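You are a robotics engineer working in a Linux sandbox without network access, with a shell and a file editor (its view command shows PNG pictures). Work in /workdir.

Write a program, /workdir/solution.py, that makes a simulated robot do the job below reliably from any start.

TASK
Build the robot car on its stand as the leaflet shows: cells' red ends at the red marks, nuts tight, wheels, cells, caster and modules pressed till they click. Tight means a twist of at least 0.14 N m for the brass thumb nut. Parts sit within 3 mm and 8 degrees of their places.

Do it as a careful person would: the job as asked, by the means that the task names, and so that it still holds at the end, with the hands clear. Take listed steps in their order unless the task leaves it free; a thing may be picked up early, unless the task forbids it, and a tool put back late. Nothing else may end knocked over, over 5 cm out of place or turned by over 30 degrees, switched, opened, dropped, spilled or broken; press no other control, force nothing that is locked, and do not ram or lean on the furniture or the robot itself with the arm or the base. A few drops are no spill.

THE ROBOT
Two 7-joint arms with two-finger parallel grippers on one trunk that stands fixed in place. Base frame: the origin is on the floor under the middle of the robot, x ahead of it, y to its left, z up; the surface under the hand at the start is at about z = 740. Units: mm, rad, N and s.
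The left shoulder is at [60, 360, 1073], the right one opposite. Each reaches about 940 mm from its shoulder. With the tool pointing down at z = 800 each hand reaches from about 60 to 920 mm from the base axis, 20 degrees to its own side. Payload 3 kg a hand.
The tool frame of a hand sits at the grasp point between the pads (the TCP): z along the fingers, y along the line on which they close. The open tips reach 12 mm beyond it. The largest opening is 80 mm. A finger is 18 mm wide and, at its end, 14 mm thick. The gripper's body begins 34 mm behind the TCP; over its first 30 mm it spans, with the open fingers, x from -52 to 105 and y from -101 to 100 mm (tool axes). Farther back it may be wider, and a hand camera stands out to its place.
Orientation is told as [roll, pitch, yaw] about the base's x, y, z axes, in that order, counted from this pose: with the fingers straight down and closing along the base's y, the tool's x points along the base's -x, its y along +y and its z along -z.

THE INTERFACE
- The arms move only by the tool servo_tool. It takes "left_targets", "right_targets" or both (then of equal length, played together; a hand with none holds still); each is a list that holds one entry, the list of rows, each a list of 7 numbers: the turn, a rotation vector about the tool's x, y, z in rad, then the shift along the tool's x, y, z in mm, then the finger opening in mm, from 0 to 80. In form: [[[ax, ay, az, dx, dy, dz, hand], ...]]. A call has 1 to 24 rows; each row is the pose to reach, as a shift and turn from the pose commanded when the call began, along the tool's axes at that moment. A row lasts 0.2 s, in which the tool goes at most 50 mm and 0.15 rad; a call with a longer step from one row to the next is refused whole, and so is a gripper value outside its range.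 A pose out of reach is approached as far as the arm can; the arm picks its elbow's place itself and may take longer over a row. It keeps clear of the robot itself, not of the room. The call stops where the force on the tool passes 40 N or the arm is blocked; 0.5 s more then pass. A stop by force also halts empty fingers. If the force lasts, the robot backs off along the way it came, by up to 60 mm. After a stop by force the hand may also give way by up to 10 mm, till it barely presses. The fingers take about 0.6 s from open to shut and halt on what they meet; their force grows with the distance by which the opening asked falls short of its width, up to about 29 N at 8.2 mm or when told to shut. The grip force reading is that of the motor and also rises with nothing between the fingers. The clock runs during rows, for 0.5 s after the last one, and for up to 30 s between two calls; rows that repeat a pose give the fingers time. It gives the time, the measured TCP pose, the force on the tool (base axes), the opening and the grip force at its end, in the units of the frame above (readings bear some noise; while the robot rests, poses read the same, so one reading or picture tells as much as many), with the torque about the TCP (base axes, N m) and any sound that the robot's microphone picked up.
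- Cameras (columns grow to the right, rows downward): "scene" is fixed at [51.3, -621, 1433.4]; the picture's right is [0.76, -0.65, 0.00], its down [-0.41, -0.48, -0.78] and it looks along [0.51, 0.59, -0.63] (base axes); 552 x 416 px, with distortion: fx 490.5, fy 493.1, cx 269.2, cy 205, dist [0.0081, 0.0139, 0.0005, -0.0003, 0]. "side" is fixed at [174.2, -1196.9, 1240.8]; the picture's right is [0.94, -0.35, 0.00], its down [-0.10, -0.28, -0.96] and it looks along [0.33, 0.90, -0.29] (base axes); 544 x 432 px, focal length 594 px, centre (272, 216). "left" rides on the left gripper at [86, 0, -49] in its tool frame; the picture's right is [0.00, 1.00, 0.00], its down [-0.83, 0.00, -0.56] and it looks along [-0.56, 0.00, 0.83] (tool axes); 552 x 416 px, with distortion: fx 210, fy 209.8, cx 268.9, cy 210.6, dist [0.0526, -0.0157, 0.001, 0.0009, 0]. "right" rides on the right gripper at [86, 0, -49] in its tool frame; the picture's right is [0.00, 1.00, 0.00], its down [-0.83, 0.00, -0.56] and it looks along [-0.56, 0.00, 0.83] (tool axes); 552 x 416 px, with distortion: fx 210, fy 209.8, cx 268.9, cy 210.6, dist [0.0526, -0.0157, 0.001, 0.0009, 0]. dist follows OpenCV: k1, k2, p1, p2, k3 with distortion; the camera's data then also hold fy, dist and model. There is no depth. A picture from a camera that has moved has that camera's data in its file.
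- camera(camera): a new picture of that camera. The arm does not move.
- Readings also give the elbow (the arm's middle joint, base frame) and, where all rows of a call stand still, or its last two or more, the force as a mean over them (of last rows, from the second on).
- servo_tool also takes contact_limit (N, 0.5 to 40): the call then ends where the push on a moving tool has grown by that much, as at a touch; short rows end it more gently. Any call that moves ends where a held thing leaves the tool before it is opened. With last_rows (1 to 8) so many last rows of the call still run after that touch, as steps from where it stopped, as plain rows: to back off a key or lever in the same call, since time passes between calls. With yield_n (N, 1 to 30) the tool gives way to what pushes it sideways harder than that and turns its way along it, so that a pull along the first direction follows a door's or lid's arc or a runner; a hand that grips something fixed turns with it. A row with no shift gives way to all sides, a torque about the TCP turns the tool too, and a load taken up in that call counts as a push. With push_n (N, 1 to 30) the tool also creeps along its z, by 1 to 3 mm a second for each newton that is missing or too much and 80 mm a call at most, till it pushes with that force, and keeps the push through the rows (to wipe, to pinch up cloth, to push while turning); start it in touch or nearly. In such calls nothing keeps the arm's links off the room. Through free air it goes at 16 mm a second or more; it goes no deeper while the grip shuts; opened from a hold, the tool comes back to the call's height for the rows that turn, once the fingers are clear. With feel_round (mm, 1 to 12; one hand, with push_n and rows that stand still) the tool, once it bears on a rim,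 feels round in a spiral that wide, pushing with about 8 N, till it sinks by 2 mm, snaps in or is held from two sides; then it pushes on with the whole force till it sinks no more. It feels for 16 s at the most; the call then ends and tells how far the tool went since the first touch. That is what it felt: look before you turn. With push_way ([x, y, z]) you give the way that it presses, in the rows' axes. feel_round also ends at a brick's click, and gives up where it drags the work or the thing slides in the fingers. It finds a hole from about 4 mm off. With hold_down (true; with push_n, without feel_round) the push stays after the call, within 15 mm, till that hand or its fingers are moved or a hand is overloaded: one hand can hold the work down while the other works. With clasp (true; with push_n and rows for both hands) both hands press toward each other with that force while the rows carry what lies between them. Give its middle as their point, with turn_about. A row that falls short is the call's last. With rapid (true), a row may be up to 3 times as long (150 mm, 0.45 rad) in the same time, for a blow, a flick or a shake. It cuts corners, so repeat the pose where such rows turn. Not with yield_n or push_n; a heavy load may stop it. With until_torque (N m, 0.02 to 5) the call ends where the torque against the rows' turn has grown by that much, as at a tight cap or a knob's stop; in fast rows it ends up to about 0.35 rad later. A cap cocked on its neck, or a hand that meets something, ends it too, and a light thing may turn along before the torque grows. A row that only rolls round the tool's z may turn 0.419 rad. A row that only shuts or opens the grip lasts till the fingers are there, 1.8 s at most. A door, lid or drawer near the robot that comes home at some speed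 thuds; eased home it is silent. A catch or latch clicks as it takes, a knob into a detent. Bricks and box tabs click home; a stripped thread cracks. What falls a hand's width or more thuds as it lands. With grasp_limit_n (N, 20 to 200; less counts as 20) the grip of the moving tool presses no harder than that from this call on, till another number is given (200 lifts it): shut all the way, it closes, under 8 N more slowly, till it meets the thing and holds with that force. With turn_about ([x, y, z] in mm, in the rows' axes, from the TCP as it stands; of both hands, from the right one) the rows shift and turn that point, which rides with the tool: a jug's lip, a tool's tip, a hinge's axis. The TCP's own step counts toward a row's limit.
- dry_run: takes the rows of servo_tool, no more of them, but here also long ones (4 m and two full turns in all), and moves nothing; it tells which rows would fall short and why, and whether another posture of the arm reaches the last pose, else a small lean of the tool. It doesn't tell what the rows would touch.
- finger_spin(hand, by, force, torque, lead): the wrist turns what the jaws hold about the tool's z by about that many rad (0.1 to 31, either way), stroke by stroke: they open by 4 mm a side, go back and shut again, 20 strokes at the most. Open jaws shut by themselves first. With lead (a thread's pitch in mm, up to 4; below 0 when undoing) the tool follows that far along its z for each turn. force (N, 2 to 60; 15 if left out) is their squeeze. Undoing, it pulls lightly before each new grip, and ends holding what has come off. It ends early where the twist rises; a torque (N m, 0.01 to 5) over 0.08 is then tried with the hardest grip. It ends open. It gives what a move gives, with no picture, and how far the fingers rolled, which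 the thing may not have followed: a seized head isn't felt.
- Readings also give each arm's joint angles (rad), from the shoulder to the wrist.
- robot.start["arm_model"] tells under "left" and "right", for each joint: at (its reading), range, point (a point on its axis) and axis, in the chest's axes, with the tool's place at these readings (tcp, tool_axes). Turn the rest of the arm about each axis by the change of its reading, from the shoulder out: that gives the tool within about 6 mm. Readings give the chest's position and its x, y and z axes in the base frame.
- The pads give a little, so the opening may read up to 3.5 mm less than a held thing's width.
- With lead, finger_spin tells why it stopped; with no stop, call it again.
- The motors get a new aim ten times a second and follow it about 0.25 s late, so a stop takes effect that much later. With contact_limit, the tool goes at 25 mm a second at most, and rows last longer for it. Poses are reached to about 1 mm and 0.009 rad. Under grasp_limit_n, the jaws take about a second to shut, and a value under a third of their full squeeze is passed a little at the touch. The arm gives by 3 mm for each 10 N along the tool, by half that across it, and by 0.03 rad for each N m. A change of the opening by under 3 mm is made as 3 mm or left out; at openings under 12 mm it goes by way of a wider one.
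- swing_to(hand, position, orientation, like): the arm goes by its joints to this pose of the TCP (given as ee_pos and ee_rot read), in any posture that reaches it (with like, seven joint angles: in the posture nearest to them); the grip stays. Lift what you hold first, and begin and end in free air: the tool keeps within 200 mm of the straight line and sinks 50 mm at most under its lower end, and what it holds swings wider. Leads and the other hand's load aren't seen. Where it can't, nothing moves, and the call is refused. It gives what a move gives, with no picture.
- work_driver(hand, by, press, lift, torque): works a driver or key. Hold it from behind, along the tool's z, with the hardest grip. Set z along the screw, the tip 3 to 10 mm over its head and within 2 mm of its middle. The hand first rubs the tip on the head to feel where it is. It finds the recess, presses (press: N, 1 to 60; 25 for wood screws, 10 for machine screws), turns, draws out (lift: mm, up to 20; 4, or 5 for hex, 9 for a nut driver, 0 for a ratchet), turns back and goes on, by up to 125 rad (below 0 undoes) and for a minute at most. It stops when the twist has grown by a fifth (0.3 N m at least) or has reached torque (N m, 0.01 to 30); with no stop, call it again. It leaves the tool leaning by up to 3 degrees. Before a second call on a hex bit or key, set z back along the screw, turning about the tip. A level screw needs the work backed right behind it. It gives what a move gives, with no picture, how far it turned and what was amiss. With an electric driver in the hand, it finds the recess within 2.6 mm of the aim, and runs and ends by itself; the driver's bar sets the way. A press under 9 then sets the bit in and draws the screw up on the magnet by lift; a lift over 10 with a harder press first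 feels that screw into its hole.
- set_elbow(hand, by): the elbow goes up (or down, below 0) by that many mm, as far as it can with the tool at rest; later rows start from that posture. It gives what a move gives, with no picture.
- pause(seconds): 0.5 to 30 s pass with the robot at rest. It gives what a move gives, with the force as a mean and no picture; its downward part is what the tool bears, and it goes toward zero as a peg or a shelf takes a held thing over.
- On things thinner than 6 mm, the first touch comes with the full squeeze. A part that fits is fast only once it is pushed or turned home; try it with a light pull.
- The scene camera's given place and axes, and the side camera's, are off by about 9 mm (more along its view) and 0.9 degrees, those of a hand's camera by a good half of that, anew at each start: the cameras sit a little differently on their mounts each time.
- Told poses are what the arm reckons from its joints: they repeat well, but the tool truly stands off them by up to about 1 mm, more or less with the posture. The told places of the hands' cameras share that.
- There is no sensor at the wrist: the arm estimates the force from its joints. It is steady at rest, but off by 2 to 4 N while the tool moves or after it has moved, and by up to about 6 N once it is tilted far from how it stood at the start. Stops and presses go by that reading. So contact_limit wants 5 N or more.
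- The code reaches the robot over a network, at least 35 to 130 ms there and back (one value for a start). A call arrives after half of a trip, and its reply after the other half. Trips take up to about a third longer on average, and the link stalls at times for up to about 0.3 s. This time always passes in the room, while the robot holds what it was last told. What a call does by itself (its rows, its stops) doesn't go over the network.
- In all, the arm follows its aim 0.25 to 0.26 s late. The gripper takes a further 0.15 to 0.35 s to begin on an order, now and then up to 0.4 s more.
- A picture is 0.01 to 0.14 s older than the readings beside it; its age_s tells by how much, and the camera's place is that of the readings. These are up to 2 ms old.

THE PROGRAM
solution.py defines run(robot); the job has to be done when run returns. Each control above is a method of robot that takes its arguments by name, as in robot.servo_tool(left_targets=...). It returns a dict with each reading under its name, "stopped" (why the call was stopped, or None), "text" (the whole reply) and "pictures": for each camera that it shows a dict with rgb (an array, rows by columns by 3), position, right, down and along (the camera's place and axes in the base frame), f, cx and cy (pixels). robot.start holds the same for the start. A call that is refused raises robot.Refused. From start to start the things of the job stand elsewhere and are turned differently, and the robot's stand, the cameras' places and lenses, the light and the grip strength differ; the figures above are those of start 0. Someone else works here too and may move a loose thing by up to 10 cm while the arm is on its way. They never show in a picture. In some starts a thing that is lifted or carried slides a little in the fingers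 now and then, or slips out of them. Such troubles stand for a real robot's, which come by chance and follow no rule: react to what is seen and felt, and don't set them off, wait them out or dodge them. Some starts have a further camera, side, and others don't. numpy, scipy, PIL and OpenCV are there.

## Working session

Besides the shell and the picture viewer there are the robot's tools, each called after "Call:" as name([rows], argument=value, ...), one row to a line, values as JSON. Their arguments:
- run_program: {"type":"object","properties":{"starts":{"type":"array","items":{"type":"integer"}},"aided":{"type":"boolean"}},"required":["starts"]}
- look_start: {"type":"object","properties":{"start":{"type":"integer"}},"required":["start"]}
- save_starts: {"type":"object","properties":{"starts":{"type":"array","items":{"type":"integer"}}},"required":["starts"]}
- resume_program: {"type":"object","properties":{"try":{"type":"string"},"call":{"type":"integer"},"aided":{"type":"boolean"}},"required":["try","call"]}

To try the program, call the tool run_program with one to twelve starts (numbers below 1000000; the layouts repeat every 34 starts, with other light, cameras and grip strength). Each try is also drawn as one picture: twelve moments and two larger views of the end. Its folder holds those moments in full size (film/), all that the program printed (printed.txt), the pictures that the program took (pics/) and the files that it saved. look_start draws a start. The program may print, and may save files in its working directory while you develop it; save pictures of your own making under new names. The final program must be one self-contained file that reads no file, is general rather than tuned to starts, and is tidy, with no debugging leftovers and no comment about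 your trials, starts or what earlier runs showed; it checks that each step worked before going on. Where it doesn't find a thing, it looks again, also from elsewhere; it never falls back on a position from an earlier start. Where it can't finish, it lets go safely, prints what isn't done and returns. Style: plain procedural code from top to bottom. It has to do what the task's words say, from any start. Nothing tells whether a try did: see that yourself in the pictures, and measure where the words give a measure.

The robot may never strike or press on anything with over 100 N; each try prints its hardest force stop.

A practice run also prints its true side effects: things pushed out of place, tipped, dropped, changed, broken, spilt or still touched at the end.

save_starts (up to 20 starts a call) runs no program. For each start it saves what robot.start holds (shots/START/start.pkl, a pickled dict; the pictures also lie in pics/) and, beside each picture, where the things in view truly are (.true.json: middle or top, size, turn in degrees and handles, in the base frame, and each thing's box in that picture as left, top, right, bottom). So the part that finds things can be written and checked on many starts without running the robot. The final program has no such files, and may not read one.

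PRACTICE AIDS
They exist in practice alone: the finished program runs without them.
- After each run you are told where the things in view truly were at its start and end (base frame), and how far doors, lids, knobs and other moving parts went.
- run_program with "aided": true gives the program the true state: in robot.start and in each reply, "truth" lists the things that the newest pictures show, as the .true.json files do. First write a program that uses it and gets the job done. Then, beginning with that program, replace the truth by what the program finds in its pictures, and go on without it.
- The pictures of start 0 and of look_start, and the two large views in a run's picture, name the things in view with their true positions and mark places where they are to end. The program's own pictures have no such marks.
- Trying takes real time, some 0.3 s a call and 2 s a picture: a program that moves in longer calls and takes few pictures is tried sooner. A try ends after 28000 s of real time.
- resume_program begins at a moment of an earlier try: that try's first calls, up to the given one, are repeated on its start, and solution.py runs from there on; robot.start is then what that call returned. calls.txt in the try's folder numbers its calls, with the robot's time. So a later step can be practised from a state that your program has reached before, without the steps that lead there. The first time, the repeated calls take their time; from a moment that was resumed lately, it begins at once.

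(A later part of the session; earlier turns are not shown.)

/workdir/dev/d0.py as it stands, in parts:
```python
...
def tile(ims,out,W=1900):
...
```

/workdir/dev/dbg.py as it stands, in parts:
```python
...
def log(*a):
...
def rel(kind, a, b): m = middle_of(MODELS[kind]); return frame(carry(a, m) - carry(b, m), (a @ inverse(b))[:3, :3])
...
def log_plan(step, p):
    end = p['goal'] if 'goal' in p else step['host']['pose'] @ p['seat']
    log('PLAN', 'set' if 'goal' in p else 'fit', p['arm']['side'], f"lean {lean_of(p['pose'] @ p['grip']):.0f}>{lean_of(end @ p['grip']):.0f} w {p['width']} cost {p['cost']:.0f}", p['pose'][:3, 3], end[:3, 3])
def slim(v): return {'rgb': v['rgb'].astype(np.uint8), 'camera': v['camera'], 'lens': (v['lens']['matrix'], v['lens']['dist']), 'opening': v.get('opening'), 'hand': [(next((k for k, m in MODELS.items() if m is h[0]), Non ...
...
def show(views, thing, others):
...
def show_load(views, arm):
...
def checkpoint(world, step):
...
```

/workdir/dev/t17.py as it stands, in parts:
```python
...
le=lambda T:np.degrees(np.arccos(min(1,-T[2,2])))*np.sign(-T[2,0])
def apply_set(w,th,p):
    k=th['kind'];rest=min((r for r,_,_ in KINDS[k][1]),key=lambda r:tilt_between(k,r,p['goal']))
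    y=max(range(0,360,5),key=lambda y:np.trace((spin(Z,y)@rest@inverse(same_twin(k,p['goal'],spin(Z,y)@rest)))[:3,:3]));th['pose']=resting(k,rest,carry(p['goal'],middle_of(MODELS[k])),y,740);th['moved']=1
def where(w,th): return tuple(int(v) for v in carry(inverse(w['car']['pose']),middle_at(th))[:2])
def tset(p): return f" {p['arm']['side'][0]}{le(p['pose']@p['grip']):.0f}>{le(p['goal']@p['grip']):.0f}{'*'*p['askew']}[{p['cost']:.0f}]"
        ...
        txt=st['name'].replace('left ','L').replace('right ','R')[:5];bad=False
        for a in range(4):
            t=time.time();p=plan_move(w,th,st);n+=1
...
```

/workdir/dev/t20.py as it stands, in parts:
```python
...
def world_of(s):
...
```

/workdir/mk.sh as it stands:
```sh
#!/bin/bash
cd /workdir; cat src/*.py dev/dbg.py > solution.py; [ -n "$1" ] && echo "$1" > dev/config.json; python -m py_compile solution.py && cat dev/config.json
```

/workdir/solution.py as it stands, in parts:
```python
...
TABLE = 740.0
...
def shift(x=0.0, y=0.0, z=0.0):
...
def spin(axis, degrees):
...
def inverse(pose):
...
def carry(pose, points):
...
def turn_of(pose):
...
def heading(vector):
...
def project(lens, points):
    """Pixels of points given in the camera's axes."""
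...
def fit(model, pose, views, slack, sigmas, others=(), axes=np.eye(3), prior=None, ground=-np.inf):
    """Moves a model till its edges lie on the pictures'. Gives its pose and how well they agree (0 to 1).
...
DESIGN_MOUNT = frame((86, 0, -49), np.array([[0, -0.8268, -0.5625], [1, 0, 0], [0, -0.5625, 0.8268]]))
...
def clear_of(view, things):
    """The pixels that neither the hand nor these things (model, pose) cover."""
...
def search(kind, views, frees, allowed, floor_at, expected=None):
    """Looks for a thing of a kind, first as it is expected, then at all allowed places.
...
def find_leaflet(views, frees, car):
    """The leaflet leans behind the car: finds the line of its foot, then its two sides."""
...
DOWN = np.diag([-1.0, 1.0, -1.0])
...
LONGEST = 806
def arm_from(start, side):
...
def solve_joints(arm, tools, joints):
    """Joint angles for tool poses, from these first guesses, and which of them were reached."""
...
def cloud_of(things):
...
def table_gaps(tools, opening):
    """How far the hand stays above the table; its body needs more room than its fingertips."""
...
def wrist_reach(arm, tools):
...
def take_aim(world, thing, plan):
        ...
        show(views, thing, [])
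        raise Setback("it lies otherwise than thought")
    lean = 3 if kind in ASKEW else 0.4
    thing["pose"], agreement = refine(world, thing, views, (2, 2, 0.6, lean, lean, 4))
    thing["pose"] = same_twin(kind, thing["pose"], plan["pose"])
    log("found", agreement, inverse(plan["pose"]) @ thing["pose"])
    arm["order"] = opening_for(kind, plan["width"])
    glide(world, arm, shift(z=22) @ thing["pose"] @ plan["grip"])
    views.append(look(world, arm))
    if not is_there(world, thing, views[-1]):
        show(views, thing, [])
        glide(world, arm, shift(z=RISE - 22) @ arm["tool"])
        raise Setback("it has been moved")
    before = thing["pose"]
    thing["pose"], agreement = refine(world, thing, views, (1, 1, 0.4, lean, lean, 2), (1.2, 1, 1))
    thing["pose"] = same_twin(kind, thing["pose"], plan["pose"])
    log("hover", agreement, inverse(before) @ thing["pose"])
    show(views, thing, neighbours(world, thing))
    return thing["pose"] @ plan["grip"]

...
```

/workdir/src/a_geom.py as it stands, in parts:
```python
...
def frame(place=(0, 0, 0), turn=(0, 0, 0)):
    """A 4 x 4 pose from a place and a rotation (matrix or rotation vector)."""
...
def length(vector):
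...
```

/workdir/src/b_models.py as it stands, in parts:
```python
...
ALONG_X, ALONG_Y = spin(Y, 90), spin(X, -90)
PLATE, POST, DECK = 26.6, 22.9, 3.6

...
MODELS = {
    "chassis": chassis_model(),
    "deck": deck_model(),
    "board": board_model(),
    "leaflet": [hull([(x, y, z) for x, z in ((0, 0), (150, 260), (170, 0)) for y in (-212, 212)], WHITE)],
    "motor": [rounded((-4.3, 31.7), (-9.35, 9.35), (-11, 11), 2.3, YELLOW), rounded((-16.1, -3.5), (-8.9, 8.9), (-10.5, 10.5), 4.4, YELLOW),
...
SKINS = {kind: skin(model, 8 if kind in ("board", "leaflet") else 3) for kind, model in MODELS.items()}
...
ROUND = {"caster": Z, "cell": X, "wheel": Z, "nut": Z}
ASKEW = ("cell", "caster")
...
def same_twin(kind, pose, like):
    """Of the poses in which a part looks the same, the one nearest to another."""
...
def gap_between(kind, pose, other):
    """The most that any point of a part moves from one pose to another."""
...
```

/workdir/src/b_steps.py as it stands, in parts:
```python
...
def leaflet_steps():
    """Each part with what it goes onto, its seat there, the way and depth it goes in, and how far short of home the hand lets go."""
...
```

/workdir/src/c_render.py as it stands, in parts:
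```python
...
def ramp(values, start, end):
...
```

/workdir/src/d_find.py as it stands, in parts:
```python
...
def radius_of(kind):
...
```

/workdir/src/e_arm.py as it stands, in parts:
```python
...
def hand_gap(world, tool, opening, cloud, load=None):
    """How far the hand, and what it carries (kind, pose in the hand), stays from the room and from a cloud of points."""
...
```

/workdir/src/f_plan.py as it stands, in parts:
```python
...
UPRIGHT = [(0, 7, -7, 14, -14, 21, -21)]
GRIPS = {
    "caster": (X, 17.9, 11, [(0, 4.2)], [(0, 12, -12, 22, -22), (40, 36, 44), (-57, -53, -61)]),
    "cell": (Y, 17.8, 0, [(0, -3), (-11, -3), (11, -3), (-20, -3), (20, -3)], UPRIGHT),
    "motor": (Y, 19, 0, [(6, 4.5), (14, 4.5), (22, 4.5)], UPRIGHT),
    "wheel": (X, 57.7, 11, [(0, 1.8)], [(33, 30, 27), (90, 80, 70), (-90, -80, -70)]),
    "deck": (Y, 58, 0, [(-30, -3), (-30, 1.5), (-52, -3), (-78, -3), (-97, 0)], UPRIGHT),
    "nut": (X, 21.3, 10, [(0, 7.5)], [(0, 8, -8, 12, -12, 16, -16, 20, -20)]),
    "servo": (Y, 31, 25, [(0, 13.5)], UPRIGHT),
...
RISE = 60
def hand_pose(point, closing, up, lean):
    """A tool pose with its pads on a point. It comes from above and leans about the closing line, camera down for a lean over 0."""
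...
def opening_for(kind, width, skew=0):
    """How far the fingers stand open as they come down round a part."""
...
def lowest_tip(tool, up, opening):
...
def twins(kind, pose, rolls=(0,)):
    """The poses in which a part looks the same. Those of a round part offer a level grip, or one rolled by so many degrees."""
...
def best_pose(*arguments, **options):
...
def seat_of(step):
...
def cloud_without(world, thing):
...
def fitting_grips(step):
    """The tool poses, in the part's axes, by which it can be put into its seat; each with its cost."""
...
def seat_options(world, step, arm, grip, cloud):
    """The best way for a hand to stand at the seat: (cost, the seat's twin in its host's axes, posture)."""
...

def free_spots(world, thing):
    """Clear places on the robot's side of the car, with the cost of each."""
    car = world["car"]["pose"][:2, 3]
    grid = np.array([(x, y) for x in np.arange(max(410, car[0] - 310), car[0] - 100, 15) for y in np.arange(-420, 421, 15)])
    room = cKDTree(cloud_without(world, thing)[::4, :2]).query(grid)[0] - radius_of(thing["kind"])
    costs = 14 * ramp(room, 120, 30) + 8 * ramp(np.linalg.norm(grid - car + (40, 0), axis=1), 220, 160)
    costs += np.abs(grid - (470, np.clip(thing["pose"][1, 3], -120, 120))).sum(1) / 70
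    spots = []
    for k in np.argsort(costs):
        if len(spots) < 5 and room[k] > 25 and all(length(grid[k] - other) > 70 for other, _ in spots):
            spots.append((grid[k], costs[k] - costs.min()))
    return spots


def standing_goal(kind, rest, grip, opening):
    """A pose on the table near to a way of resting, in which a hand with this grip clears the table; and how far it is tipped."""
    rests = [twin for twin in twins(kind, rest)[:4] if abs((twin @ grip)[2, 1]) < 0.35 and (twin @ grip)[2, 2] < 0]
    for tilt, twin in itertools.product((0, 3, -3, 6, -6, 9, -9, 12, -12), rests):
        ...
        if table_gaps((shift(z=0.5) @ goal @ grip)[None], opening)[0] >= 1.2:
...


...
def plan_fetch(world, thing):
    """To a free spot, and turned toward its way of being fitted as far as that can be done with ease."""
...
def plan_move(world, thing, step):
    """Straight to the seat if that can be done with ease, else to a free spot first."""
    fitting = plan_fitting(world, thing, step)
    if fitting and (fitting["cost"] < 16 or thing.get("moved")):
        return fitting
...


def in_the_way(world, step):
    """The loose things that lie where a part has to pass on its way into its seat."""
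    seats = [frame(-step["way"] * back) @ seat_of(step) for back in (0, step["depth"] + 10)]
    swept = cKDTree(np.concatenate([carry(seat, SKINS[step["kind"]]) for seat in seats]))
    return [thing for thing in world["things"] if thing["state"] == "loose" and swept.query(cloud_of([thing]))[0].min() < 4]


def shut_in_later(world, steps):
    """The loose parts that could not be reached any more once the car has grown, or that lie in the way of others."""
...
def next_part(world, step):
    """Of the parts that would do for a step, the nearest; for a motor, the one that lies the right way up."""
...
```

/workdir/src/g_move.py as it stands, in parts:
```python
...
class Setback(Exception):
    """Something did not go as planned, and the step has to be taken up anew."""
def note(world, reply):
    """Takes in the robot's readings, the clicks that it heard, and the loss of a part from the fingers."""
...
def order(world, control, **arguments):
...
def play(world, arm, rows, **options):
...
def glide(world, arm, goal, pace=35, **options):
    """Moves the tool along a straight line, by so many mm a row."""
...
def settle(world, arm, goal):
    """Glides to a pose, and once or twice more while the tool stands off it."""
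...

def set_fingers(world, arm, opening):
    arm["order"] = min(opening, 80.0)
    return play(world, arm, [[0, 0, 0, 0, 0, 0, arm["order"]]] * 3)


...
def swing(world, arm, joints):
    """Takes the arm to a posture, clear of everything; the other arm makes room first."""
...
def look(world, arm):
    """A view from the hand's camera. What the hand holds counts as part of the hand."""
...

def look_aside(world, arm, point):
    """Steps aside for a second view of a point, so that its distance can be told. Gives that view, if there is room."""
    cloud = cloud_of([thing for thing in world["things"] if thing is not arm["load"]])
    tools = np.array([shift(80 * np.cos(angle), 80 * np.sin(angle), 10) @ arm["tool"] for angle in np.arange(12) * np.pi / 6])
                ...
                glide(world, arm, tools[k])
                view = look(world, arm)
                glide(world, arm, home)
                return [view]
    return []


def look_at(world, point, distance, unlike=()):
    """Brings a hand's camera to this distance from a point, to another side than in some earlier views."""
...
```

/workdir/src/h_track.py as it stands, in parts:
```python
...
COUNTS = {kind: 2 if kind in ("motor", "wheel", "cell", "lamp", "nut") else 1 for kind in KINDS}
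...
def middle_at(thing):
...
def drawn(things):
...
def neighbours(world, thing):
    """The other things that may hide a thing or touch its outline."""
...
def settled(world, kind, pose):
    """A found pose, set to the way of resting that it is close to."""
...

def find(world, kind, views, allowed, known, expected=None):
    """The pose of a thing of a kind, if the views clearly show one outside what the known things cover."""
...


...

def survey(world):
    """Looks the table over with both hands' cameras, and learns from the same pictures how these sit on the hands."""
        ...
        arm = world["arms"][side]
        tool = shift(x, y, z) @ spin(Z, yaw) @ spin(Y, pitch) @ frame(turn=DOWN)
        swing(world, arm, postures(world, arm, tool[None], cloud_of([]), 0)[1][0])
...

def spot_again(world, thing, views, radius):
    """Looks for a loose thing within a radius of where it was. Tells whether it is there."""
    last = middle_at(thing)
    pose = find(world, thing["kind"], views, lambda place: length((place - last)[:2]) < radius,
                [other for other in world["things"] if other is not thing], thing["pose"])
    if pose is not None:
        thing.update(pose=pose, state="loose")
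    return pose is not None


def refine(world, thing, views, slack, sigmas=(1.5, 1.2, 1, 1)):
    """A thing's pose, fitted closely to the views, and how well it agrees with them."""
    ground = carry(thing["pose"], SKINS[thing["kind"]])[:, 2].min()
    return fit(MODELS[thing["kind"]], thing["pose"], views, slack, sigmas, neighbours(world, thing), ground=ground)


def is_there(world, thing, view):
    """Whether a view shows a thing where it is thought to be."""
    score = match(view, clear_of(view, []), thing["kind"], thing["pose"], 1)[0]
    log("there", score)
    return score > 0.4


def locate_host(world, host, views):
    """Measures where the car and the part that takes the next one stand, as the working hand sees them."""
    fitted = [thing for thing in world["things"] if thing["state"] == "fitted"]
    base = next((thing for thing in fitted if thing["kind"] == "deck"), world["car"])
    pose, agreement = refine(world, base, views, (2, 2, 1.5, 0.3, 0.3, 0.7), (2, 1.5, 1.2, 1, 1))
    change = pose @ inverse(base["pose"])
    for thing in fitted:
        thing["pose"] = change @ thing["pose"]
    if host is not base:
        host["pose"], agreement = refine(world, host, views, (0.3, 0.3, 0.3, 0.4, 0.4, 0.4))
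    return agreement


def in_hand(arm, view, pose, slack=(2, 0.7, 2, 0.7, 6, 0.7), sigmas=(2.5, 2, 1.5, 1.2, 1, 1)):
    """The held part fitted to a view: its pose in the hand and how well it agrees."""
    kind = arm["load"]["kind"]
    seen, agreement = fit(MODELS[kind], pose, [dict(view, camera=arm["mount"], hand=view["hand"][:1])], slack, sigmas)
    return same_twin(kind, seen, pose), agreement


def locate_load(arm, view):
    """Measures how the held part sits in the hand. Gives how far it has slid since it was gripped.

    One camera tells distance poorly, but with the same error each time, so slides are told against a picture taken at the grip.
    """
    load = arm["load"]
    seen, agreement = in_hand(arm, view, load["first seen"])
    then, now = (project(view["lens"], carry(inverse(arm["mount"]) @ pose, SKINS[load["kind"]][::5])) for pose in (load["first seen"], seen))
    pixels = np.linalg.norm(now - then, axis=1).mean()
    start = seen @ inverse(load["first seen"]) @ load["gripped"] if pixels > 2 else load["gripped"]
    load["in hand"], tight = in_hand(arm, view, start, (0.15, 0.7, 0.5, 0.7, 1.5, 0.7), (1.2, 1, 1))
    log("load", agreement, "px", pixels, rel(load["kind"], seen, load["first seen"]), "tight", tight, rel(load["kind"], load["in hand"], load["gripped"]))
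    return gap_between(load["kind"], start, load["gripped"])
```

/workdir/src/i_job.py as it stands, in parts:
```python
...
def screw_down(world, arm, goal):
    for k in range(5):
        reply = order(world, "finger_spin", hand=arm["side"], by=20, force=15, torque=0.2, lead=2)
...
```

```bash
cd /workdir && sed -i 's/for back in (0, step\["depth"\] + 10)\]/for back in (0, step["depth"] + 6)]/; s/swept.query(cloud_of(\[thing\]))\[0\].min() < 4\]/swept.query(cloud_of([thing]))[0].min() < 3.5]/' src/f_plan.py && cd dev && cat > t31.py <<'E'
# why no fitting: t31.py layout "step name"
from t17 import *
import collections
s=int(sys.argv[1]);w=world_of(s);named={'chassis':w['car']}
for st in leaflet_steps():
    st['host']=named[st['host']];th=next_part(w,st)
    if st['name']==sys.argv[2]: break
    th['pose']=seat_of(st);th['state']='fitted';named[st['name']]=th
print(middle_at(th),th['pose'][:3,2])
if len(sys.argv)>3: p=plan_fetch(w,th);apply_set(w,th,p);print(tset(p),middle_at(th),th['pose'][:3,2])
kind=th['kind'];cloud=cloud_without(w,None);without=cloud_without(w,th)
for grip,cost in fitting_grips(st):
    o=[]
    for arm in w['arms'].values():
        poses=twins(kind,th['pose']) if kind in ROUND else [th['pose']]
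        c,k,_=best_pose(w,arm,[p@grip for p in poses],opening_for(kind,GRIPS[kind][1]),cloud,np.array([30*abs((p@grip)[2,1]) for p in poses]))
        o.append((round(float(c),1),round(float(seat_options(w,st,arm,grip,without)[0]),1)))
    print(f'{le(seat_of(st)@grip):.0f}',cost,o,[round(float(hand_gap(w,frame(-st['way']*st['short'])@t@grip,GRIPS[kind][1]+4,without)),1) for t in twins(kind,seat_of(st),st.get('rolls',(0,)))[:10]])
E
export OMP_NUM_THREADS=1; python t31.py 30 "right wheel" 1; python t31.py 4 caster 1
```

```text
[940.87 327.79 749.8 ] [ 0. -0.  1.]
 l-49>41[9] [465.49 375.   768.96] [ 0.87 -0.5   0.  ]
-57 0.0 [(1.2, inf), (inf, 2.4)] [0.5, -14.6, 4.4, -18.0, -7.3, -12.9, 4.2, -18.9, -13.4, -11.1]
-60 0.75 [(1.2, inf), (inf, 2.6)] [-0.7, -15.1, 4.2, -18.6, -8.3, -15.3, 4.1, -20.0, -14.1, -14.8]
-63 1.5 [(1.3, inf), (inf, inf)] [-1.9, -18.4, 4.2, -18.2, -9.2, -18.3, 4.1, -22.5, -14.7, -18.0]
0 0.0 [(2.2, inf), (inf, 3.0)] [5.7, -1.6, 5.2, -12.3, 5.7, -14.1, 4.4, -19.3, -3.7, -24.6]
-10 2.5 [(1.5, inf), (inf, 1.8)] [4.4, -4.7, 4.2, -15.4, 4.2, -15.8, 4.3, -19.3, -4.9, -24.3]
-20 5.0 [(1.2, inf), (inf, 1.2)] [4.3, -9.0, 4.3, -16.6, 3.0, -17.3, 4.0, -21.3, -6.4, -23.5]
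-180 0.0 [(4.2, inf), (inf, 1.8)] [-1.6, 5.6, -12.3, 5.2, -14.1, 5.7, -19.3, 4.4, -24.6, -3.7]
-170 2.5 [(4.9, inf), (inf, 1.1)] [-4.7, 4.4, -15.4, 4.2, -15.8, 4.2, -19.3, 4.3, -24.3, -4.9]
-160 5.0 [(3.0, inf), (inf, 1.2)] [-12.6, 4.3, -16.6, 4.3, -17.3, 3.0, -21.3, 4.0, -23.5, -6.4]
[629.63 295.87 751.23] [-0.95  0.1  -0.3 ]
 l27>-14[14] [410.   420.   752.23] [-0.79  0.46  0.41]
0 0.0 [(inf, 0.9), (inf, 0.9)] [-0.8, -1.0, 3.4, 5.2, 5.2, 5.2, 5.2, 5.2, 5.2, 5.2]
12 3.0 [(inf, 1.0), (inf, 1.0)] [0.0, 2.1, 3.8, 5.1, 4.9, 5.0, 5.0, 5.0, 4.9, 5.1]
-12 3.0 [(inf, 1.0), (inf, 1.0)] [0.0, -1.5, 0.9, 3.5, 4.9, 4.9, 5.0, 4.9, 4.9, 3.5]
22 5.5 [(inf, 1.0), (inf, 1.0)] [0.9, 4.1, 3.8, 4.9, 4.8, 4.8, 5.1, 4.8, 4.8, 4.9]
-22 5.5 [(inf, 1.1), (inf, 1.0)] [0.9, -1.5, -2.3, 1.9, 4.4, 4.9, 5.0, 4.9, 4.4, 1.9]
40 0.0 [(inf, 1.7), (inf, 1.7)] [0.9, 4.1, 3.8, 5.1, 5.1, 5.0, 5.0, 5.0, 5.1, 5.1]
36 1.0 [(inf, 1.6), (inf, 1.6)] [1.2, 4.1, 3.8, 5.1, 5.0, 5.0, 5.1, 5.0, 5.0, 5.1]
44 1.0 [(inf, 1.8), (inf, 1.7)] [-0.4, 4.1, 3.8, 5.2, 5.2, 5.2, 5.2, 0.9, 0.8, -1.0]
-57 0.0 [(inf, 1.4), (inf, 1.5)] [-1.1, -2.7, -5.9, -9.9, -15.8, -12.0, -9.3, -12.0, -15.8, -9.9]
-53 1.0 [(inf, 1.3), (inf, 1.4)] [-1.0, -2.5, -4.0, -7.5, -12.4, -10.7, -8.8, -10.7, -12.4, -7.5]
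-61 1.0 [(inf, 1.4), (inf, 1.5)] [-1.3, -4.6, -7.6, -13.1, -17.5, -13.2, -13.5, -13.2, -17.5, -13.1]
```

```bash
cd /workdir && python - <<'E'
p='src/f_plan.py';s=open(p).read()
a=s.index('def free_spots');b=s.index('def standing_goal')
s=s[:a]+'''def free_spots(world, thing):
    """Clear places on the robot's side of the car, with the cost of each. A part that has been moved about goes to a new one."""
    car, moves = world["car"]["pose"][:2, 3], thing.get("spots", [])
    grid = np.array([(x, y) for x in np.arange(max(400, car[0] - 340), car[0] - 100, 15) for y in np.arange(-420, 421, 15)])
    room = cKDTree(cloud_without(world, thing)[::4, :2]).query(grid)[0] - radius_of(thing["kind"])
    costs = 12 * ramp(room, 110, 25) + 8 * ramp(np.linalg.norm(grid - car + (40, 0), axis=1), 220, 160)
    costs += np.abs(grid - (470, np.clip(thing["pose"][1, 3], -80, 80))).sum(1) / 50 + 6 * ramp(np.abs(grid[:, 1]), 200, 400)
    costs += sum(8 * ramp(np.linalg.norm(grid - spot, axis=1), 150, 50) for spot in moves) * (len(moves) > 1)
    spots = []
    for k in np.argsort(costs):
        if len(spots) < 6 and room[k] > 25 and all(length(grid[k] - other) > 60 for other, _ in spots):
            spots.append((grid[k], costs[k] - costs.min()))
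    return spots


'''+s[b:]
s=s.replace('or thing.get("moved")):','or "spots" in thing):')
open(p,'w').write(s)
p='dev/t17.py';s=open(p).read()
s=s.replace("th['moved']=1","th.setdefault('spots',[]).append(middle_at(th)[:2])").replace("or a>1","or a>2").replace("range(4)","range(5)")
open(p,'w').write(s)
E
cd dev; export OMP_NUM_THREADS=1 OPENBLAS_NUM_THREADS=1; (timeout 550 python t17.py $(seq 0 2 33) > /tmp/a.txt 2>&1 & timeout 550 python t17.py $(seq 1 2 33) > /tmp/b.txt 2>&1; wait); cat /tmp/a.txt /tmp/b.txt | sort -n
```

```text
0 [676. -20.] EARLY sonar(0, -81) l0>0[5] n=30 T=12
1 [726.  79.]  n=31 T=29
2 [675. -69.]  n=28 T=14
3 [676.  31.]  n=28 T=15
4 [675. -70.]  n=29 T=13
5 [675. -70.] EARLY nut(18, -89) r0>0[1] n=28 T=13
6 [675. -20.] EARLY deck(-28, 144) r-10>-10[6] n=29 T=14
7 [675.  29.]  n=28 T=13
8 [726. -20.] EARLY buzzer(114, 6) r25>25*[25] n=28 T=21
9 [726.  81.]  n=28 T=11
10 [676. -19.]  n=29 T=20
11 [675. -69.]  n=30 T=32
12 [675. -20.]  n=28 T=12
13 [726. -70.] EARLY buzzer(97, 10) r10>10[9] n=29 T=23
14 [677.  31.] caster none n=25 T=9
15 [676. -70.]  n=29 T=11
16 [777. -20.]  n=28 T=11
17 [676. -70.] EARLY controller(38, 87) l0>0[1] n=28 T=12
18 [725. -20.] EARLY lamp(93, 18) l18>18*[17] n=32 T=27
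19 [726.  29.] EARLY nut(29, -89) r10>10[2]; EARLY controller(105, 19) l10>10*[14] n=33 T=17
20 [676.  30.]  n=28 T=23
21 [677.  31.]  n=29 T=11
22 [676. -20.]  n=27 T=11
23 [677.  30.] EARLY lamp(66, -85) l10>10[3]; EARLY nut(16, -97) l10>10[2] n=29 T=12
24 [726. -70.]  n=29 T=23
25 [775. -70.]  n=31 T=11
26 [676. -20.] EARLY deck(18, 148) l-0>0[2] n=29 T=10
27 [676. -68.]  n=29 T=11
28 [677.  80.]  n=28 T=10
29 [726. -19.] EARLY lamp(41, -91) r-0>-0[1] n=30 T=17
30 [775. -71.]  n=31 T=23
31 [675. -70.] caster none n=26 T=11
32 [676. -70.]  n=28 T=13
33 [676.  30.] EARLY nut(30, -92) l10>10[2] n=29 T=13
```

```bash
cd /workdir && cp src/i_job.py dev/i_job_old.txt && python - <<'E'
p='src/f_plan.py';s=open(p).read()
s=s.replace('for back in (0, step["depth"] + 6)]','for back in (0, step["depth"] + 5)]').replace('[0].min() < 3.5]','[0].min() < 2.5]')
s=s.replace('''    "nut": (X, 21.3, 10, [(0, 7.5)], [(0, 8, -8, 12, -12, 16, -16, 20, -20)]),''','''    "nut": (X, 21.3, 10, [(0, 7.5)], UPRIGHT),''')
open(p,'w').write(s)

p='src/g_move.py';s=open(p).read()
a=s.index('def look_at(')
s=s[:a]+'''def look_at(world, point, distance):
    """Two views of a point from about this distance, by whichever hand gets there most easily; none if neither can."""
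    tools = []
    for yaw, pitch in itertools.product(range(0, 360, 30), (10, 25, -30)):
        tool = spin(Z, yaw) @ spin(Y, pitch) @ frame(turn=DOWN)
        tools.append(frame(point - carry(tool @ DESIGN_MOUNT, (0, -0.2 * distance, distance))) @ tool)
    cloud, options = cloud_of(world["things"]), []
    for arm in world["arms"].values():
        turns = np.array([length(turn_of(inverse(arm["tool"]) @ tool)) + 10 * (tool[2, 0] > 0) for tool in tools])
        idle = np.abs(arm["joints"] - arm["parked"]).max() < 0.1
        options.append((*best_pose(world, arm, tools, 80, cloud, turns + 2 * idle, rise=0), arm))
    cost, _, joints, arm = min(options, key=lambda option: option[0])
    if cost == np.inf:
        return []
    set_fingers(world, arm, 80)
    swing(world, arm, joints)
    return two_views(world, arm, point)
'''
s=s.replace('''def look_aside(world, arm, point):
    """Steps aside for a second view of a point, so that its distance can be told. Gives that view, if there is room."""
''','''def two_views(world, arm, point):
    """A view of a point and, if there is room to step aside, a second one, so that its distance can be told."""
    views = [look(world, arm)]
''')
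s=s.replace('''                view = look(world, arm)
                glide(world, arm, home)
                return [view]
    return []''','''                views.append(look(world, arm))
                glide(world, arm, home)
                break
    return views''')
s=s.replace('''def set_fingers(world, arm, opening):
    arm["order"] = min(opening, 80.0)
    return play(world, arm, [[0, 0, 0, 0, 0, 0, arm["order"]]] * 3)
''','''def lift(world, arm, height, pace=20):
    return glide(world, arm, shift(z=height) @ arm["tool"], pace)


def set_fingers(world, arm, opening):
    opening = min(opening, 80.0)
    if opening != arm["order"] or opening > arm["opening"] + 2:
        arm["order"] = opening
        play(world, arm, [[0, 0, 0, 0, 0, 0, opening]] * 3)
''')
open(p,'w').write(s)

p='src/h_track.py';s=open(p).read()
a=s.index('def find(');b=s.index('def survey(')
s=s[:a]+'''def find(world, kind, views, allowed, thing=None):
    """Looks for a part outside what the other known things cover. Gives how clearly the views show one, and its pose."""
    frees = [clear_of(view, drawn([other for other in world["things"] if other is not thing])) for view in views]
    quality, pose = search(kind, views, frees, allowed, functools.partial(floor_at, world), thing and thing["pose"])
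    log("find", kind, quality)
    return quality, None if pose is None else settled(world, kind, pose)


def enter(world, kind, pose):
    """Adds a newly found thing to what is known."""
    thing = {"kind": kind, "pose": pose, "state": "fitted" if kind == "chassis" else "loose"}
    world["things"].append(thing)
    if kind == "deck" and "board" not in world:
        world["board"] = {"kind": "board", "pose": pose, "state": "fixed"}
        world["things"].append(world["board"])
    return thing


def take_stock(world, views):
    """Finds the chassis, the leaflet and then the parts, as far as the views show them."""
    for kind, count in COUNTS.items():
        for _ in range(count):
            quality, pose = find(world, kind, views, functools.partial(on_table, world))
            if quality > 0.55:
                enter(world, kind, pose)
        if not world["things"]:
            return
        if kind == "chassis":
            world["car"] = world["things"][0]
            world["leaflet"] = find_leaflet(views, [clear_of(view, drawn(world["things"])) for view in views], world["car"]["pose"])


'''+s[b:]
s=s.replace('''def survey(world):''','''def survey(world, higher):''').replace("tool = shift(x, y, z) @","tool = shift(x, y, z + higher) @")
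a=s.index('def spot_again(');b=s.index('def refine(')
s=s[:a]+'''def spot_again(world, thing, views, radius):
    """Looks for a loose part within a radius of where it was. It counts as lost if it isn't there."""
    last = middle_at(thing)
    quality, pose = find(world, thing["kind"], views, lambda place: length((place - last)[:2]) < radius, thing)
    thing.update({"pose": pose, "state": "loose"} if quality > 0.5 else {"state": "lost"})
    return quality > 0.5


def hunt(world, kind, thing):
    """Goes over the table from close by, outward from where a part was last seen, till it shows."""
    last = middle_at(thing) if thing else carry(world.get("board", world["car"])["pose"], (36, 112, 0))
    grid = [world["car"]["pose"][:3, 3] + (x, y, -PLATE) for x in (-240, -60, 120) for y in range(-480, 481, 192)]
    best = (0.5, None)
    for place in [np.r_[last[:2], TABLE]] + sorted(grid, key=lambda place: length(place - last)):
        views = look_at(world, place, 200)
        if views:
            best = max(best, find(world, kind, views, functools.partial(on_table, world), thing), key=lambda found: found[0])
            show(views, {"kind": kind, "pose": shift(*place) if best[1] is None else best[1]}, [])
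        if best[0] > 0.68:
            break
    if best[1] is None:
        raise Setback("it can't be found")
    (thing or enter(world, kind, best[1])).update(pose=best[1], state="loose")


'''+s[b:]
a=s.index('def locate_host(')
s=s[:a]+'''def locate_host(world, host, views):
    """Measures where the car, which has some play on its stand, and the part that takes the next one are, as the working hand sees them."""
    fitted = [thing for thing in world["things"] if thing["state"] == "fitted"]
    base = next((thing for thing in fitted if thing["kind"] == "deck"), world["car"])
    level = frame((*base["pose"][:2, 3], TABLE + PLATE + POST * (base["kind"] == "deck"))) @ spin(Z, heading(base["pose"][:2, 0]))
    pose, agreement = fit(MODELS[base["kind"]], base["pose"], views, (3, 3, 1, 0.15, 0.15, 1.5), (2, 1.5, 1.2, 1, 1), neighbours(world, base),
                          prior=level, ground=TABLE)
    change = pose @ inverse(base["pose"])
    log("base", agreement, inverse(base["pose"]) @ pose, pose[:3, 3])
    for thing in fitted:
        thing["pose"] = change @ thing["pose"]
    if host is not base:
        before = host["pose"]
        host["pose"], agreement = refine(world, host, views, (0.3, 0.3, 0.3, 0.4, 0.4, 0.4))
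        log("host", agreement, inverse(before) @ host["pose"])


def in_hand(arm, view, pose, slack=(2, 0.7, 2, 0.7, 6, 0.7), sigmas=(2.5, 2, 1.5, 1.2, 1, 1)):
    """The held part fitted to a view: its pose in the hand and how well it agrees."""
    kind = arm["load"]["kind"]
    seen, agreement = fit(MODELS[kind], pose, [dict(view, camera=arm["mount"], hand=view["hand"][:1])], slack, sigmas)
    return same_twin(kind, seen, pose), agreement


def locate_load(arm, view):
    """Measures how the held part sits in the hand.

    One camera tells distance poorly, but with the same error each time, so slides are told against a picture taken at the grip.
    """
    load = arm["load"]
    seen, agreement = in_hand(arm, view, load["in hand"] @ inverse(load["gripped"]) @ load["first seen"])
    if agreement < load["first agreement"] - 0.1:
        slides = [shift(x, 0, z) @ spin(Y, turn) for x, z, turn in itertools.product((0, 3, -3), (0, 3, 6), (0, 10, -10))]
        seen, agreement = max((in_hand(arm, view, slide @ load["first seen"]) for slide in slides), key=lambda found: found[1])
    then, now = (project(view["lens"], carry(inverse(arm["mount"]) @ pose, SKINS[load["kind"]][::5])) for pose in (load["first seen"], seen))
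    pixels = np.linalg.norm(now - then, axis=1).mean()
    start = seen @ inverse(load["first seen"]) @ load["gripped"] if pixels > 2 else load["gripped"]
    load["in hand"], tight = in_hand(arm, view, start, (0.15, 0.7, 0.5, 0.7, 1.5, 0.7), (1.2, 1, 1))
    log("load", agreement, "px", pixels, rel(load["kind"], seen, load["first seen"]), "tight", tight, rel(load["kind"], load["in hand"], load["gripped"]))
'''
open(p,'w').write(s)
E
cat > src/i_job.py <<'E'


# ---------------------------------------------------------------- taking and putting down

def has_room(world, arm, tool, opening, cloud):
    """Whether the hand can stand in a pose without touching anything."""
    return min(hand_gap(world, tool, opening, cloud), table_gaps(tool[None], opening)[0]) > 0 and wrist_reach(arm, tool[None])[0] < LONGEST + 1


def take_aim(world, thing, plan):
    """Brings the open hand over a part and measures where that lies. Gives the pose in which to grip it."""
    arm, kind = plan["arm"], thing["kind"]
    set_fingers(world, arm, plan["width"] + 24)
    swing(world, arm, plan["above"])
    views = two_views(world, arm, middle_at(thing))
    if not spot_again(world, thing, views, 25 + 0.6 * radius_of(kind)):
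        show(views, thing, [])
        raise Setback("it is not where it was")
    lean = 3 if kind in ASKEW else 0.4
    thing["pose"], agreement = refine(world, thing, views, (2, 2, 0.6, lean, lean, 4))
    thing["pose"] = same_twin(kind, thing["pose"], plan["pose"])
    log("found", agreement, inverse(plan["pose"]) @ thing["pose"])
    if gap_between(kind, thing["pose"], plan["pose"]) > 8 or not has_room(world, arm, thing["pose"] @ plan["grip"], plan["opening"], cloud_without(world, thing)):
        show(views, thing, [])
        raise Setback("it lies otherwise than thought")
    arm["order"] = plan["opening"]
    glide(world, arm, shift(z=22) @ thing["pose"] @ plan["grip"])
    views.append(look(world, arm))
    if not is_there(world, thing, views[-1]):
        show(views, thing, [])
        raise Setback("it has been moved")
    before = thing["pose"]
    thing["pose"], agreement = refine(world, thing, views, (1, 1, 0.4, lean, lean, 2), (1.2, 1, 1))
    thing["pose"] = same_twin(kind, thing["pose"], plan["pose"])
    log("hover", agreement, inverse(before) @ thing["pose"])
    show(views, thing, neighbours(world, thing))
    return thing["pose"] @ plan["grip"]


def pick(world, thing, plan):
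    arm, kind = plan["arm"], thing["kind"]
    goal = take_aim(world, thing, plan)
    glide(world, arm, shift(z=16) @ goal)
    reply = glide(world, arm, goal, pace=4, contact_limit=7)
    log("down", bool(reply["stopped"]), inverse(goal) @ arm["tool"], arm["force"])
    if (arm["tool"] - goal)[2, 3] > 2:
        raise Setback("the fingers met something")
    off = inverse(arm["tool"]) @ goal
    set_fingers(world, arm, 0)
    log("shut", arm["opening"], plan["width"], inverse(goal) @ arm["tool"], arm["force"])
    if not plan["width"] - 3.5 < arm["opening"] < (plan["opening"] - 2 if plan["askew"] else plan["width"] + 1.5):
        set_fingers(world, arm, plan["opening"])
        raise Setback("the fingers did not take it as planned")
    gripped = frame(off[:3, 3] * (1, 0, 1), turn_of(off) * (0, 1, 0)) @ inverse(plan["grip"])
    thing.update({"state": "held", "in hand": gripped, "gripped": gripped, "width": plan["width"], "taken at": arm["tool"]})
    arm["load"] = thing
    lift(world, arm, 4, pace=4)
    view = look(world, arm)
    thing["first seen"], thing["first agreement"] = in_hand(arm, view, gripped)
    log("first", thing["first agreement"], rel(kind, thing["first seen"], gripped))
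    show_load([view], arm)
    glide(world, arm, shift(z=RISE) @ goal, pace=15)


def let_go(world, arm, opening):
    thing, arm["load"] = arm["load"], None
    thing.update(pose=arm["tool"] @ thing["in hand"], state="loose")
    set_fingers(world, arm, opening)


def lay_down(world, arm, goal, opening):
    """Lowers the held part till it rests, lets it go and sees how it came to lie."""
    thing = arm["load"]
    glide(world, arm, shift(z=14) @ goal)
    reply = glide(world, arm, shift(z=-0.3) @ goal, pace=1.5, contact_limit=5)
    log("set", bool(reply["stopped"]), (arm["tool"] - goal)[:3, 3], arm["force"])
    let_go(world, arm, opening)
    lift(world, arm, 20, pace=8)
    glide(world, arm, shift(z=RISE) @ goal)
    thing["pose"] = before = settled(world, thing["kind"], thing["pose"])
    views = [look(world, arm)]
    spot_again(world, thing, views, 40)
    log("rests", inverse(before) @ same_twin(thing["kind"], thing["pose"], before))
    show(views, thing, [])


def set_down(world, thing, plan):
    """Takes the held part to its free spot."""
    arm = plan["arm"]
    swing(world, arm, plan["over"])
    if not plan["askew"]:
        views = [look(world, arm)]
        locate_load(arm, views[0])
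        show_load(views, arm)
    goal = plan["goal"] @ inverse(thing["in hand"])
    if not has_room(world, arm, goal, plan["opening"], cloud_without(world, thing)):
        goal = plan["goal"] @ plan["grip"]
    thing.setdefault("spots", []).append(goal[:2, 3])
    lay_down(world, arm, goal, plan["opening"])


def recover(world, plan):
    """After a setback: lifts the hand clear, and puts what it holds back where it came from."""
    arm = plan["arm"]
    height = TABLE + 85 - arm["tool"][2, 3] + 45 * (length((arm["tool"] - world["car"]["pose"])[:2, 3]) < 130)
    if height > 5:
        glide(world, arm, shift(z=height) @ arm["tool"], pace=5, contact_limit=15)
    if arm["load"]:
        swing(world, arm, plan["above"])
        lay_down(world, arm, arm["load"]["taken at"], plan["opening"])


# ---------------------------------------------------------------- fitting

def push(world, arm, way, force, aside=np.zeros(3), **options):
    turn = arm["tool"][:3, :3]
    return play(world, arm, [[0, 0, 0, *(aside @ turn), arm["order"]]] * 7, push_n=force, push_way=(way @ turn).tolist(), **options)


def press(world, arm, way, clicks, goal):
    """Pushes straight, harder by steps, till a further click is heard; then eases off."""
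    start = arm["tool"][:3, 3]
    for force in (5, 9, 13, 17, 21, 25, 30):
        if world["clicks"] > clicks:
            break
        drift = start - arm["tool"][:3, 3]
        reply = push(world, arm, way, force, drift - way * (drift @ way))
        log("  press", force, reply["stopped"], (arm["tool"] - goal)[:3, 3], arm["force"], arm["opening"])
    push(world, arm, way, 1)
    log("  eased", (arm["tool"] - goal)[:3, 3], arm["force"])


def line_up(world, thing, step, plan, views):
    """Holds a part just short of its seat. Gives the hand's pose with the part at home."""
    arm, host, way = plan["arm"], step["host"], step["way"]
    for back in (5, 2):
        goal = host["pose"] @ plan["seat"] @ inverse(thing["in hand"])
        if not has_room(world, arm, frame(-way * (step["short"] + 0.5)) @ goal, plan["width"] + 2, cloud_without(world, thing)):
            raise Setback("it has slid in the fingers")
        near = frame(-way * (step["depth"] + back)) @ goal
        if back == 2:
            settle(world, arm, near)
            log("aim", inverse(near) @ arm["tool"], arm["force"])
            return goal
        if way[2] == 0 and arm["tool"][2, 3] > near[2, 3] + 35:
            glide(world, arm, shift(z=35) @ near)
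        glide(world, arm, near, pace=20)
        view = look(world, arm)
        locate_load(arm, view)
        locate_host(world, host, views + [view] * (thing["kind"] != "deck"))
        show(views + [view], host, neighbours(world, host))
        show_load([view], arm)


def slide_in(world, step, arm, goal):
    """Moves the held part into its seat till it bears, feeling round if it lands on the rim. Tells whether it has entered."""
    way, clicks = step["way"], world["clicks"]
    rim = max(step["depth"] - 2, step["short"] + 1.5) if step["kind"] != "deck" else 2
    reply = glide(world, arm, frame(-way * step["short"]) @ goal, pace=1.5, contact_limit=6)
    log("in", bool(reply["stopped"]), (arm["tool"] - goal)[:3, 3], arm["force"])
    if (goal - arm["tool"])[:3, 3] @ way > rim and world["clicks"] == clicks:
        reply = push(world, arm, way, 10, feel_round=3)
        log("feel", reply["stopped"], reply["text"].split("chest axes")[-1][60:], (arm["tool"] - goal)[:3, 3], arm["force"])
    return (goal - arm["tool"])[:3, 3] @ way <= rim or world["clicks"] > clicks


def nut_grip(nut, closing, lean):
    """A tool pose on a nut, with the grasp point on its axis."""
    tool = hand_pose(nut[:3, 3], closing, Z, lean)
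    return shift(*(nut - tool)[:2, 3], nut[2, 3] + GRIPS["nut"][3][0][1] - lowest_tip(tool, Z, 20)) @ tool


def turn_by_strokes(world, arm, turn):
    """Turns a nut with the hand leaning, for a stud that the upright hand can't reach."""
    yaws = np.arange(70, -71, -5)
    tools = np.array([frame(arm["tool"][:3, 3]) @ spin(Z, yaw) @ frame(turn=arm["tool"][:3, :3]) for yaw in yaws])
    reached = solve_joints(arm, tools, np.tile(arm["joints"], (len(tools), 1)))[1] & (wrist_reach(arm, tools) < LONGEST - 4)
    if reached.sum() < 5:
        raise Setback("there is no room to turn it")
    first, last = tools[reached][[0, -1]]
    stroke = np.radians(np.ptp(yaws[reached]))
    log("strokes", np.degrees(stroke))
    for k in range(int(turn / stroke) + 1):
        sunk = [shift(z=-min(PITCH * count * stroke / (2 * np.pi), THREAD * turn / 39)) for count in (k, k + 1)]
        glide(world, arm, sunk[0] @ first)
        set_fingers(world, arm, 0)
        reply = glide(world, arm, sunk[1] @ last)
        log("  stroke", k, (arm["tool"] - sunk[1] @ last)[:3, 3], arm["force"], np.array(reply[arm["side"] + "_moment"]) * 10, arm["opening"])
        set_fingers(world, arm, GRIPS["nut"][1] + 8)
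    glide(world, arm, sunk[1] @ tools[reached][reached.sum() // 2])


def screw_down(world, arm, thing):
    """Turns a nut that sits on its stud till the twist tells that it is tight."""
    tools = [nut_grip(thing["pose"], arm["tool"][:3, 1] * (1, 1, 0) / length(arm["tool"][:2, 1]), lean) for lean in (0, 20, -20)]
    reach = wrist_reach(arm, np.array(tools))
    upright = reach[0] < LONGEST
    settle(world, arm, tools[0 if upright else reach.argmin()])
    for attempt in range(5):
        if upright:
            reply = order(world, "finger_spin", hand=arm["side"], by=31, force=15, torque=0.16, lead=PITCH)
            log("spin", reply["stopped"], [k for k in reply if "_" not in k], reply["text"].split("chest axes")[-1][60:], (arm["tool"] - tools[0])[:3, 3])
            if not reply["stopped"]:
                continue
        else:
            turn_by_strokes(world, arm, 4 if attempt else 42)
        reply = order(world, "finger_spin", hand=arm["side"], by=1 if upright else 0.3, force=30, torque=0.2)
        log("tighten", reply["stopped"], reply["text"].split("chest axes")[-1][60:], (arm["tool"] - tools[0])[:3, 3])
        if "twist" in (reply["stopped"] or ""):
            return True
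    return False


def press_with_tips(world, arm, thing, clicks):
    """Presses a part that lies loose in its seat down with the shut fingertips."""
    points = cloud_of([thing])[1:]
    top = points[points[:, 2] > points[:, 2].max() - 1]
    tool = hand_pose(np.r_[top[:, :2].mean(0), top[:, 2].max() + 8.9], Y * np.sign(arm["tool"][1, 1]), Z, 0)
    glide(world, arm, shift(z=25) @ tool)
    set_fingers(world, arm, 0)
    reply = glide(world, arm, tool, pace=2, contact_limit=6)
    log("touch", bool(reply["stopped"]), (arm["tool"] - tool)[:3, 3], arm["force"])
    press(world, arm, -Z, clicks, tool)
    glide(world, arm, shift(z=25) @ tool, pace=8)


def sits_home(world, arm, thing, step):
    """Looks whether a part sits in its seat. Its pose is set to what is seen if it does not."""
    kind = thing["kind"]
    set_fingers(world, arm, 80)
    views = two_views(world, arm, seat_of(step)[:3, 3])
    locate_host(world, step["host"], views)
    thing["pose"] = seat = seat_of(step)
    pose, agreement = refine(world, thing, views, (2, 2, 3, 3, 3, 3), (2, 1.5, 1.2, 1, 1))
    log("check", agreement, inverse(seat) @ same_twin(kind, pose, seat))
    show(views, thing, neighbours(world, thing))
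    return gap_between(kind, pose, seat) < 3


def put_in(world, thing, step, plan, views):
    """Takes the held part to its seat and makes it fast there."""
    arm, kind, way, clicks = plan["arm"], thing["kind"], step["way"], world["clicks"]
    swing(world, arm, plan["over"])
    if kind != "deck":
        views = two_views(world, arm, seat_of(step)[:3, 3])
        locate_load(arm, views[0])
        locate_host(world, step["host"], views)
    for _ in range(3):
        goal = line_up(world, thing, step, plan, views)
        if slide_in(world, step, arm, goal):
            if kind in ("cell", "motor", "deck", "nut"):
                break
            press(world, arm, way, clicks, goal)
            if world["clicks"] > clicks:
                break
        glide(world, arm, frame(-way * (step["depth"] + 5)) @ goal, pace=3, contact_limit=15)
    else:
        raise Setback("it would not go in")
    let_go(world, arm, plan["width"] + (8 if kind == "nut" else 4))
    fast = screw_down(world, arm, thing) if kind == "nut" else True
    if way[2] == 0:
        glide(world, arm, frame(-way * 12) @ arm["tool"], pace=8)
    lift(world, arm, 25, pace=8)
    thing.update(pose=seat_of(step), state="fitted")
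    if kind == "cell":
        for _ in range(2):
            if world["clicks"] == clicks:
                press_with_tips(world, arm, thing, clicks)
        fast = world["clicks"] > clicks
    lift(world, arm, 35)
    home = sits_home(world, arm, thing, step)
    log("RESULT", step["name"], "fast", fast, "clicks", world["clicks"] - clicks, "home", home)


# ---------------------------------------------------------------- the job

def move_part(world, thing, plan, step=None):
    """Carries a plan out. Tells whether it went through."""
    log_plan(step, plan)
    try:
        views = []
        if "seat" in plan and thing["kind"] == "deck":
            set_fingers(world, plan["arm"], 80)
            swing(world, plan["arm"], plan["over"])
            views = two_views(world, plan["arm"], seat_of(step)[:3, 3])
            locate_host(world, step["host"], views)
        pick(world, thing, plan)
        if "seat" in plan:
            put_in(world, thing, step, plan, views)
        else:
            set_down(world, thing, plan)
        return True
    except Setback as setback:
        log("SETBACK", setback)
        recover(world, plan)
        return False


def fetch(world, thing):
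    """Moves a part to a free spot, if that can be done."""
    for _ in range(4):
        if thing["state"] == "lost":
            hunt(world, thing["kind"], thing)
        plan = plan_fetch(world, thing)
        if plan is None or move_part(world, thing, plan):
            return plan is not None
    return False


def make_room(world, thing):
    """Moves the nearest neighbour of a part out of the way."""
    near = cKDTree(cloud_of([thing])[1:])
    others = [(near.query(cloud_of([other])[1::5])[0].min(), other) for other in world["things"] if other["state"] == "loose" and other is not thing]
    return any(gap < 90 and fetch(world, other) for gap, other in sorted(others, key=lambda pair: pair[0]))


def do_step(world, step):
    """Fits one part, with all that has to be done for it first. Gives that part."""
    for _ in range(14):
        try:
            for other in in_the_way(world, step):
                fetch(world, other)
            thing = next_part(world, step)
            if thing is None or thing["state"] == "lost":
                hunt(world, step["kind"], thing)
                continue
            if thing["kind"] == "motor":
                thing["home"] = seat_of(step)
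            plan = plan_move(world, thing, step)
            if plan is None and not make_room(world, thing):
                log("NO PLAN")
                return None
            if plan and move_part(world, thing, plan, step) and thing["state"] == "fitted":
                return thing
        except Setback as setback:
            log("SETBACK outer", setback)
    return None


def begin(robot):
    world = {"robot": robot, "arms": {side: arm_from(robot.start, side) for side in ("left", "right")}, "things": [], "done": {}, "clicks": 0}
    note(world, robot.start)
    survey(world, 0)
    world["done"]["chassis"] = world["car"]
    return world


def run(robot):
    world = begin(robot)
    if len(world["done"]) == 1:
        checkpoint(world, {"name": "prepare"})
        for thing in shut_in_later(world, leaflet_steps()):
            fetch(world, thing)
    for step in leaflet_steps():
        if step["name"] in world["done"] or step["host"] not in world["done"]:
            continue
        checkpoint(world, step)
        step["host"] = world["done"][step["host"]]
        thing = do_step(world, step)
        if thing:
            world["done"][step["name"]] = thing
    checkpoint(world, {"name": "end"})
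    for arm in world["arms"].values():
        swing(world, arm, arm["parked"])
    print("not done:", [step["name"] for step in leaflet_steps() if step["name"] not in world["done"]])
E
sed -i 's/^PLATE, POST, DECK = 26.6, 22.9, 3.6/PLATE, POST, DECK, PITCH, THREAD = 26.6, 22.9, 3.6, 0.8, 5.0/' src/b_models.py
python - <<'E'
p='/workdir/dev/dbg.py';s=open(p).read()
s=s.replace("""f"lean {lean_of""","""'ASKEW' * p['askew'], f"lean {lean_of""")
open(p,'w').write(s)
E
./mk.sh '{}' && python -m pyflakes solution.py 2>/dev/null | head; grep -n "look_aside" src/*.py
```

```text
{}
```

```bash
cd /workdir && python - <<'E'
p='src/i_job.py';s=open(p).read()
s=s.replace('''            log("SETBACK outer", setback)
''','''            log("SETBACK outer", setback)
            if any(arm["load"] for arm in world["arms"].values()):
                return None
''')
open(p,'w').write(s)
E
./mk.sh '{}'; cat > dev/lint.py <<'E'
import ast,builtins,sys
src=open(sys.argv[1]).read();t=ast.parse(src)
names={n.id for n in ast.walk(t) if isinstance(n,ast.Name) and isinstance(n.ctx,(ast.Store,ast.Del))}|{n.name for n in ast.walk(t) if isinstance(n,(ast.FunctionDef,ast.ClassDef))}|{a.asname or a.name for n in ast.walk(t) if isinstance(n,(ast.Import,ast.ImportFrom)) for a in n.names}|{n.arg for n in ast.walk(t) if isinstance(n,ast.arg)}|{n.name for n in ast.walk(t) if isinstance(n,ast.ExceptHandler)}|set(dir(builtins))
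used={n.id for n in ast.walk(t) if isinstance(n,ast.Name) and isinstance(n.ctx,ast.Load)}
print('undefined',used-names)
top={n.name for n in t.body if isinstance(n,ast.FunctionDef)}|{x.id for n in t.body if isinstance(n,ast.Assign) for y in n.targets for x in ast.walk(y) if isinstance(x,ast.Name)}
print('unused',top-used)
defs={n.name:n for n in t.body if isinstance(n,ast.FunctionDef)}
for f in defs.values():
    loc={n.id for n in ast.walk(f) if isinstance(n,ast.Name) and isinstance(n.ctx,ast.Store)}|{n.arg for n in ast.walk(f) if isinstance(n,ast.arg)}
    u={n.id for n in ast.walk(f) if isinstance(n,ast.Name) and isinstance(n.ctx,ast.Load)}
    free=u-loc-top-set(dir(builtins))-{a.asname or a.name for n in ast.walk(t) if isinstance(n,(ast.Import,ast.ImportFrom)) for a in n.names}-{n.name for n in ast.walk(t) if isinstance(n,(ast.ClassDef,ast.ExceptHandler))}-{n.name for n in ast.walk(f) if isinstance(n,ast.FunctionDef)}
    if free: print('free',f.name,free)
    called={n.func.id for n in ast.walk(f) if isinstance(n,ast.Call) and isinstance(n.func,ast.Name)}
    if loc&called&top: print('shadow',f.name,loc&called&top)
    if loc-u-{'_'}: print('unused local',f.name,loc-u-{'_'})
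    for c in ast.walk(f):
        if isinstance(c,ast.Call) and isinstance(c.func,ast.Name) and c.func.id in defs and c.func.id not in loc and not any(isinstance(a,ast.Starred) for a in c.args):
            d=defs[c.func.id].args;n=len(c.args)+len([k for k in c.keywords if k.arg in [a.arg for a in d.args]])
            if (n>len(d.args) and not d.vararg) or n<len(d.args)-len(d.defaults): print('args',f.name,c.func.id,c.lineno)
E
python dev/lint.py solution.py
```

```text
{}
undefined set()
unused set()
shadow search {'floor_at'}
unused local is_there {'world'}
```

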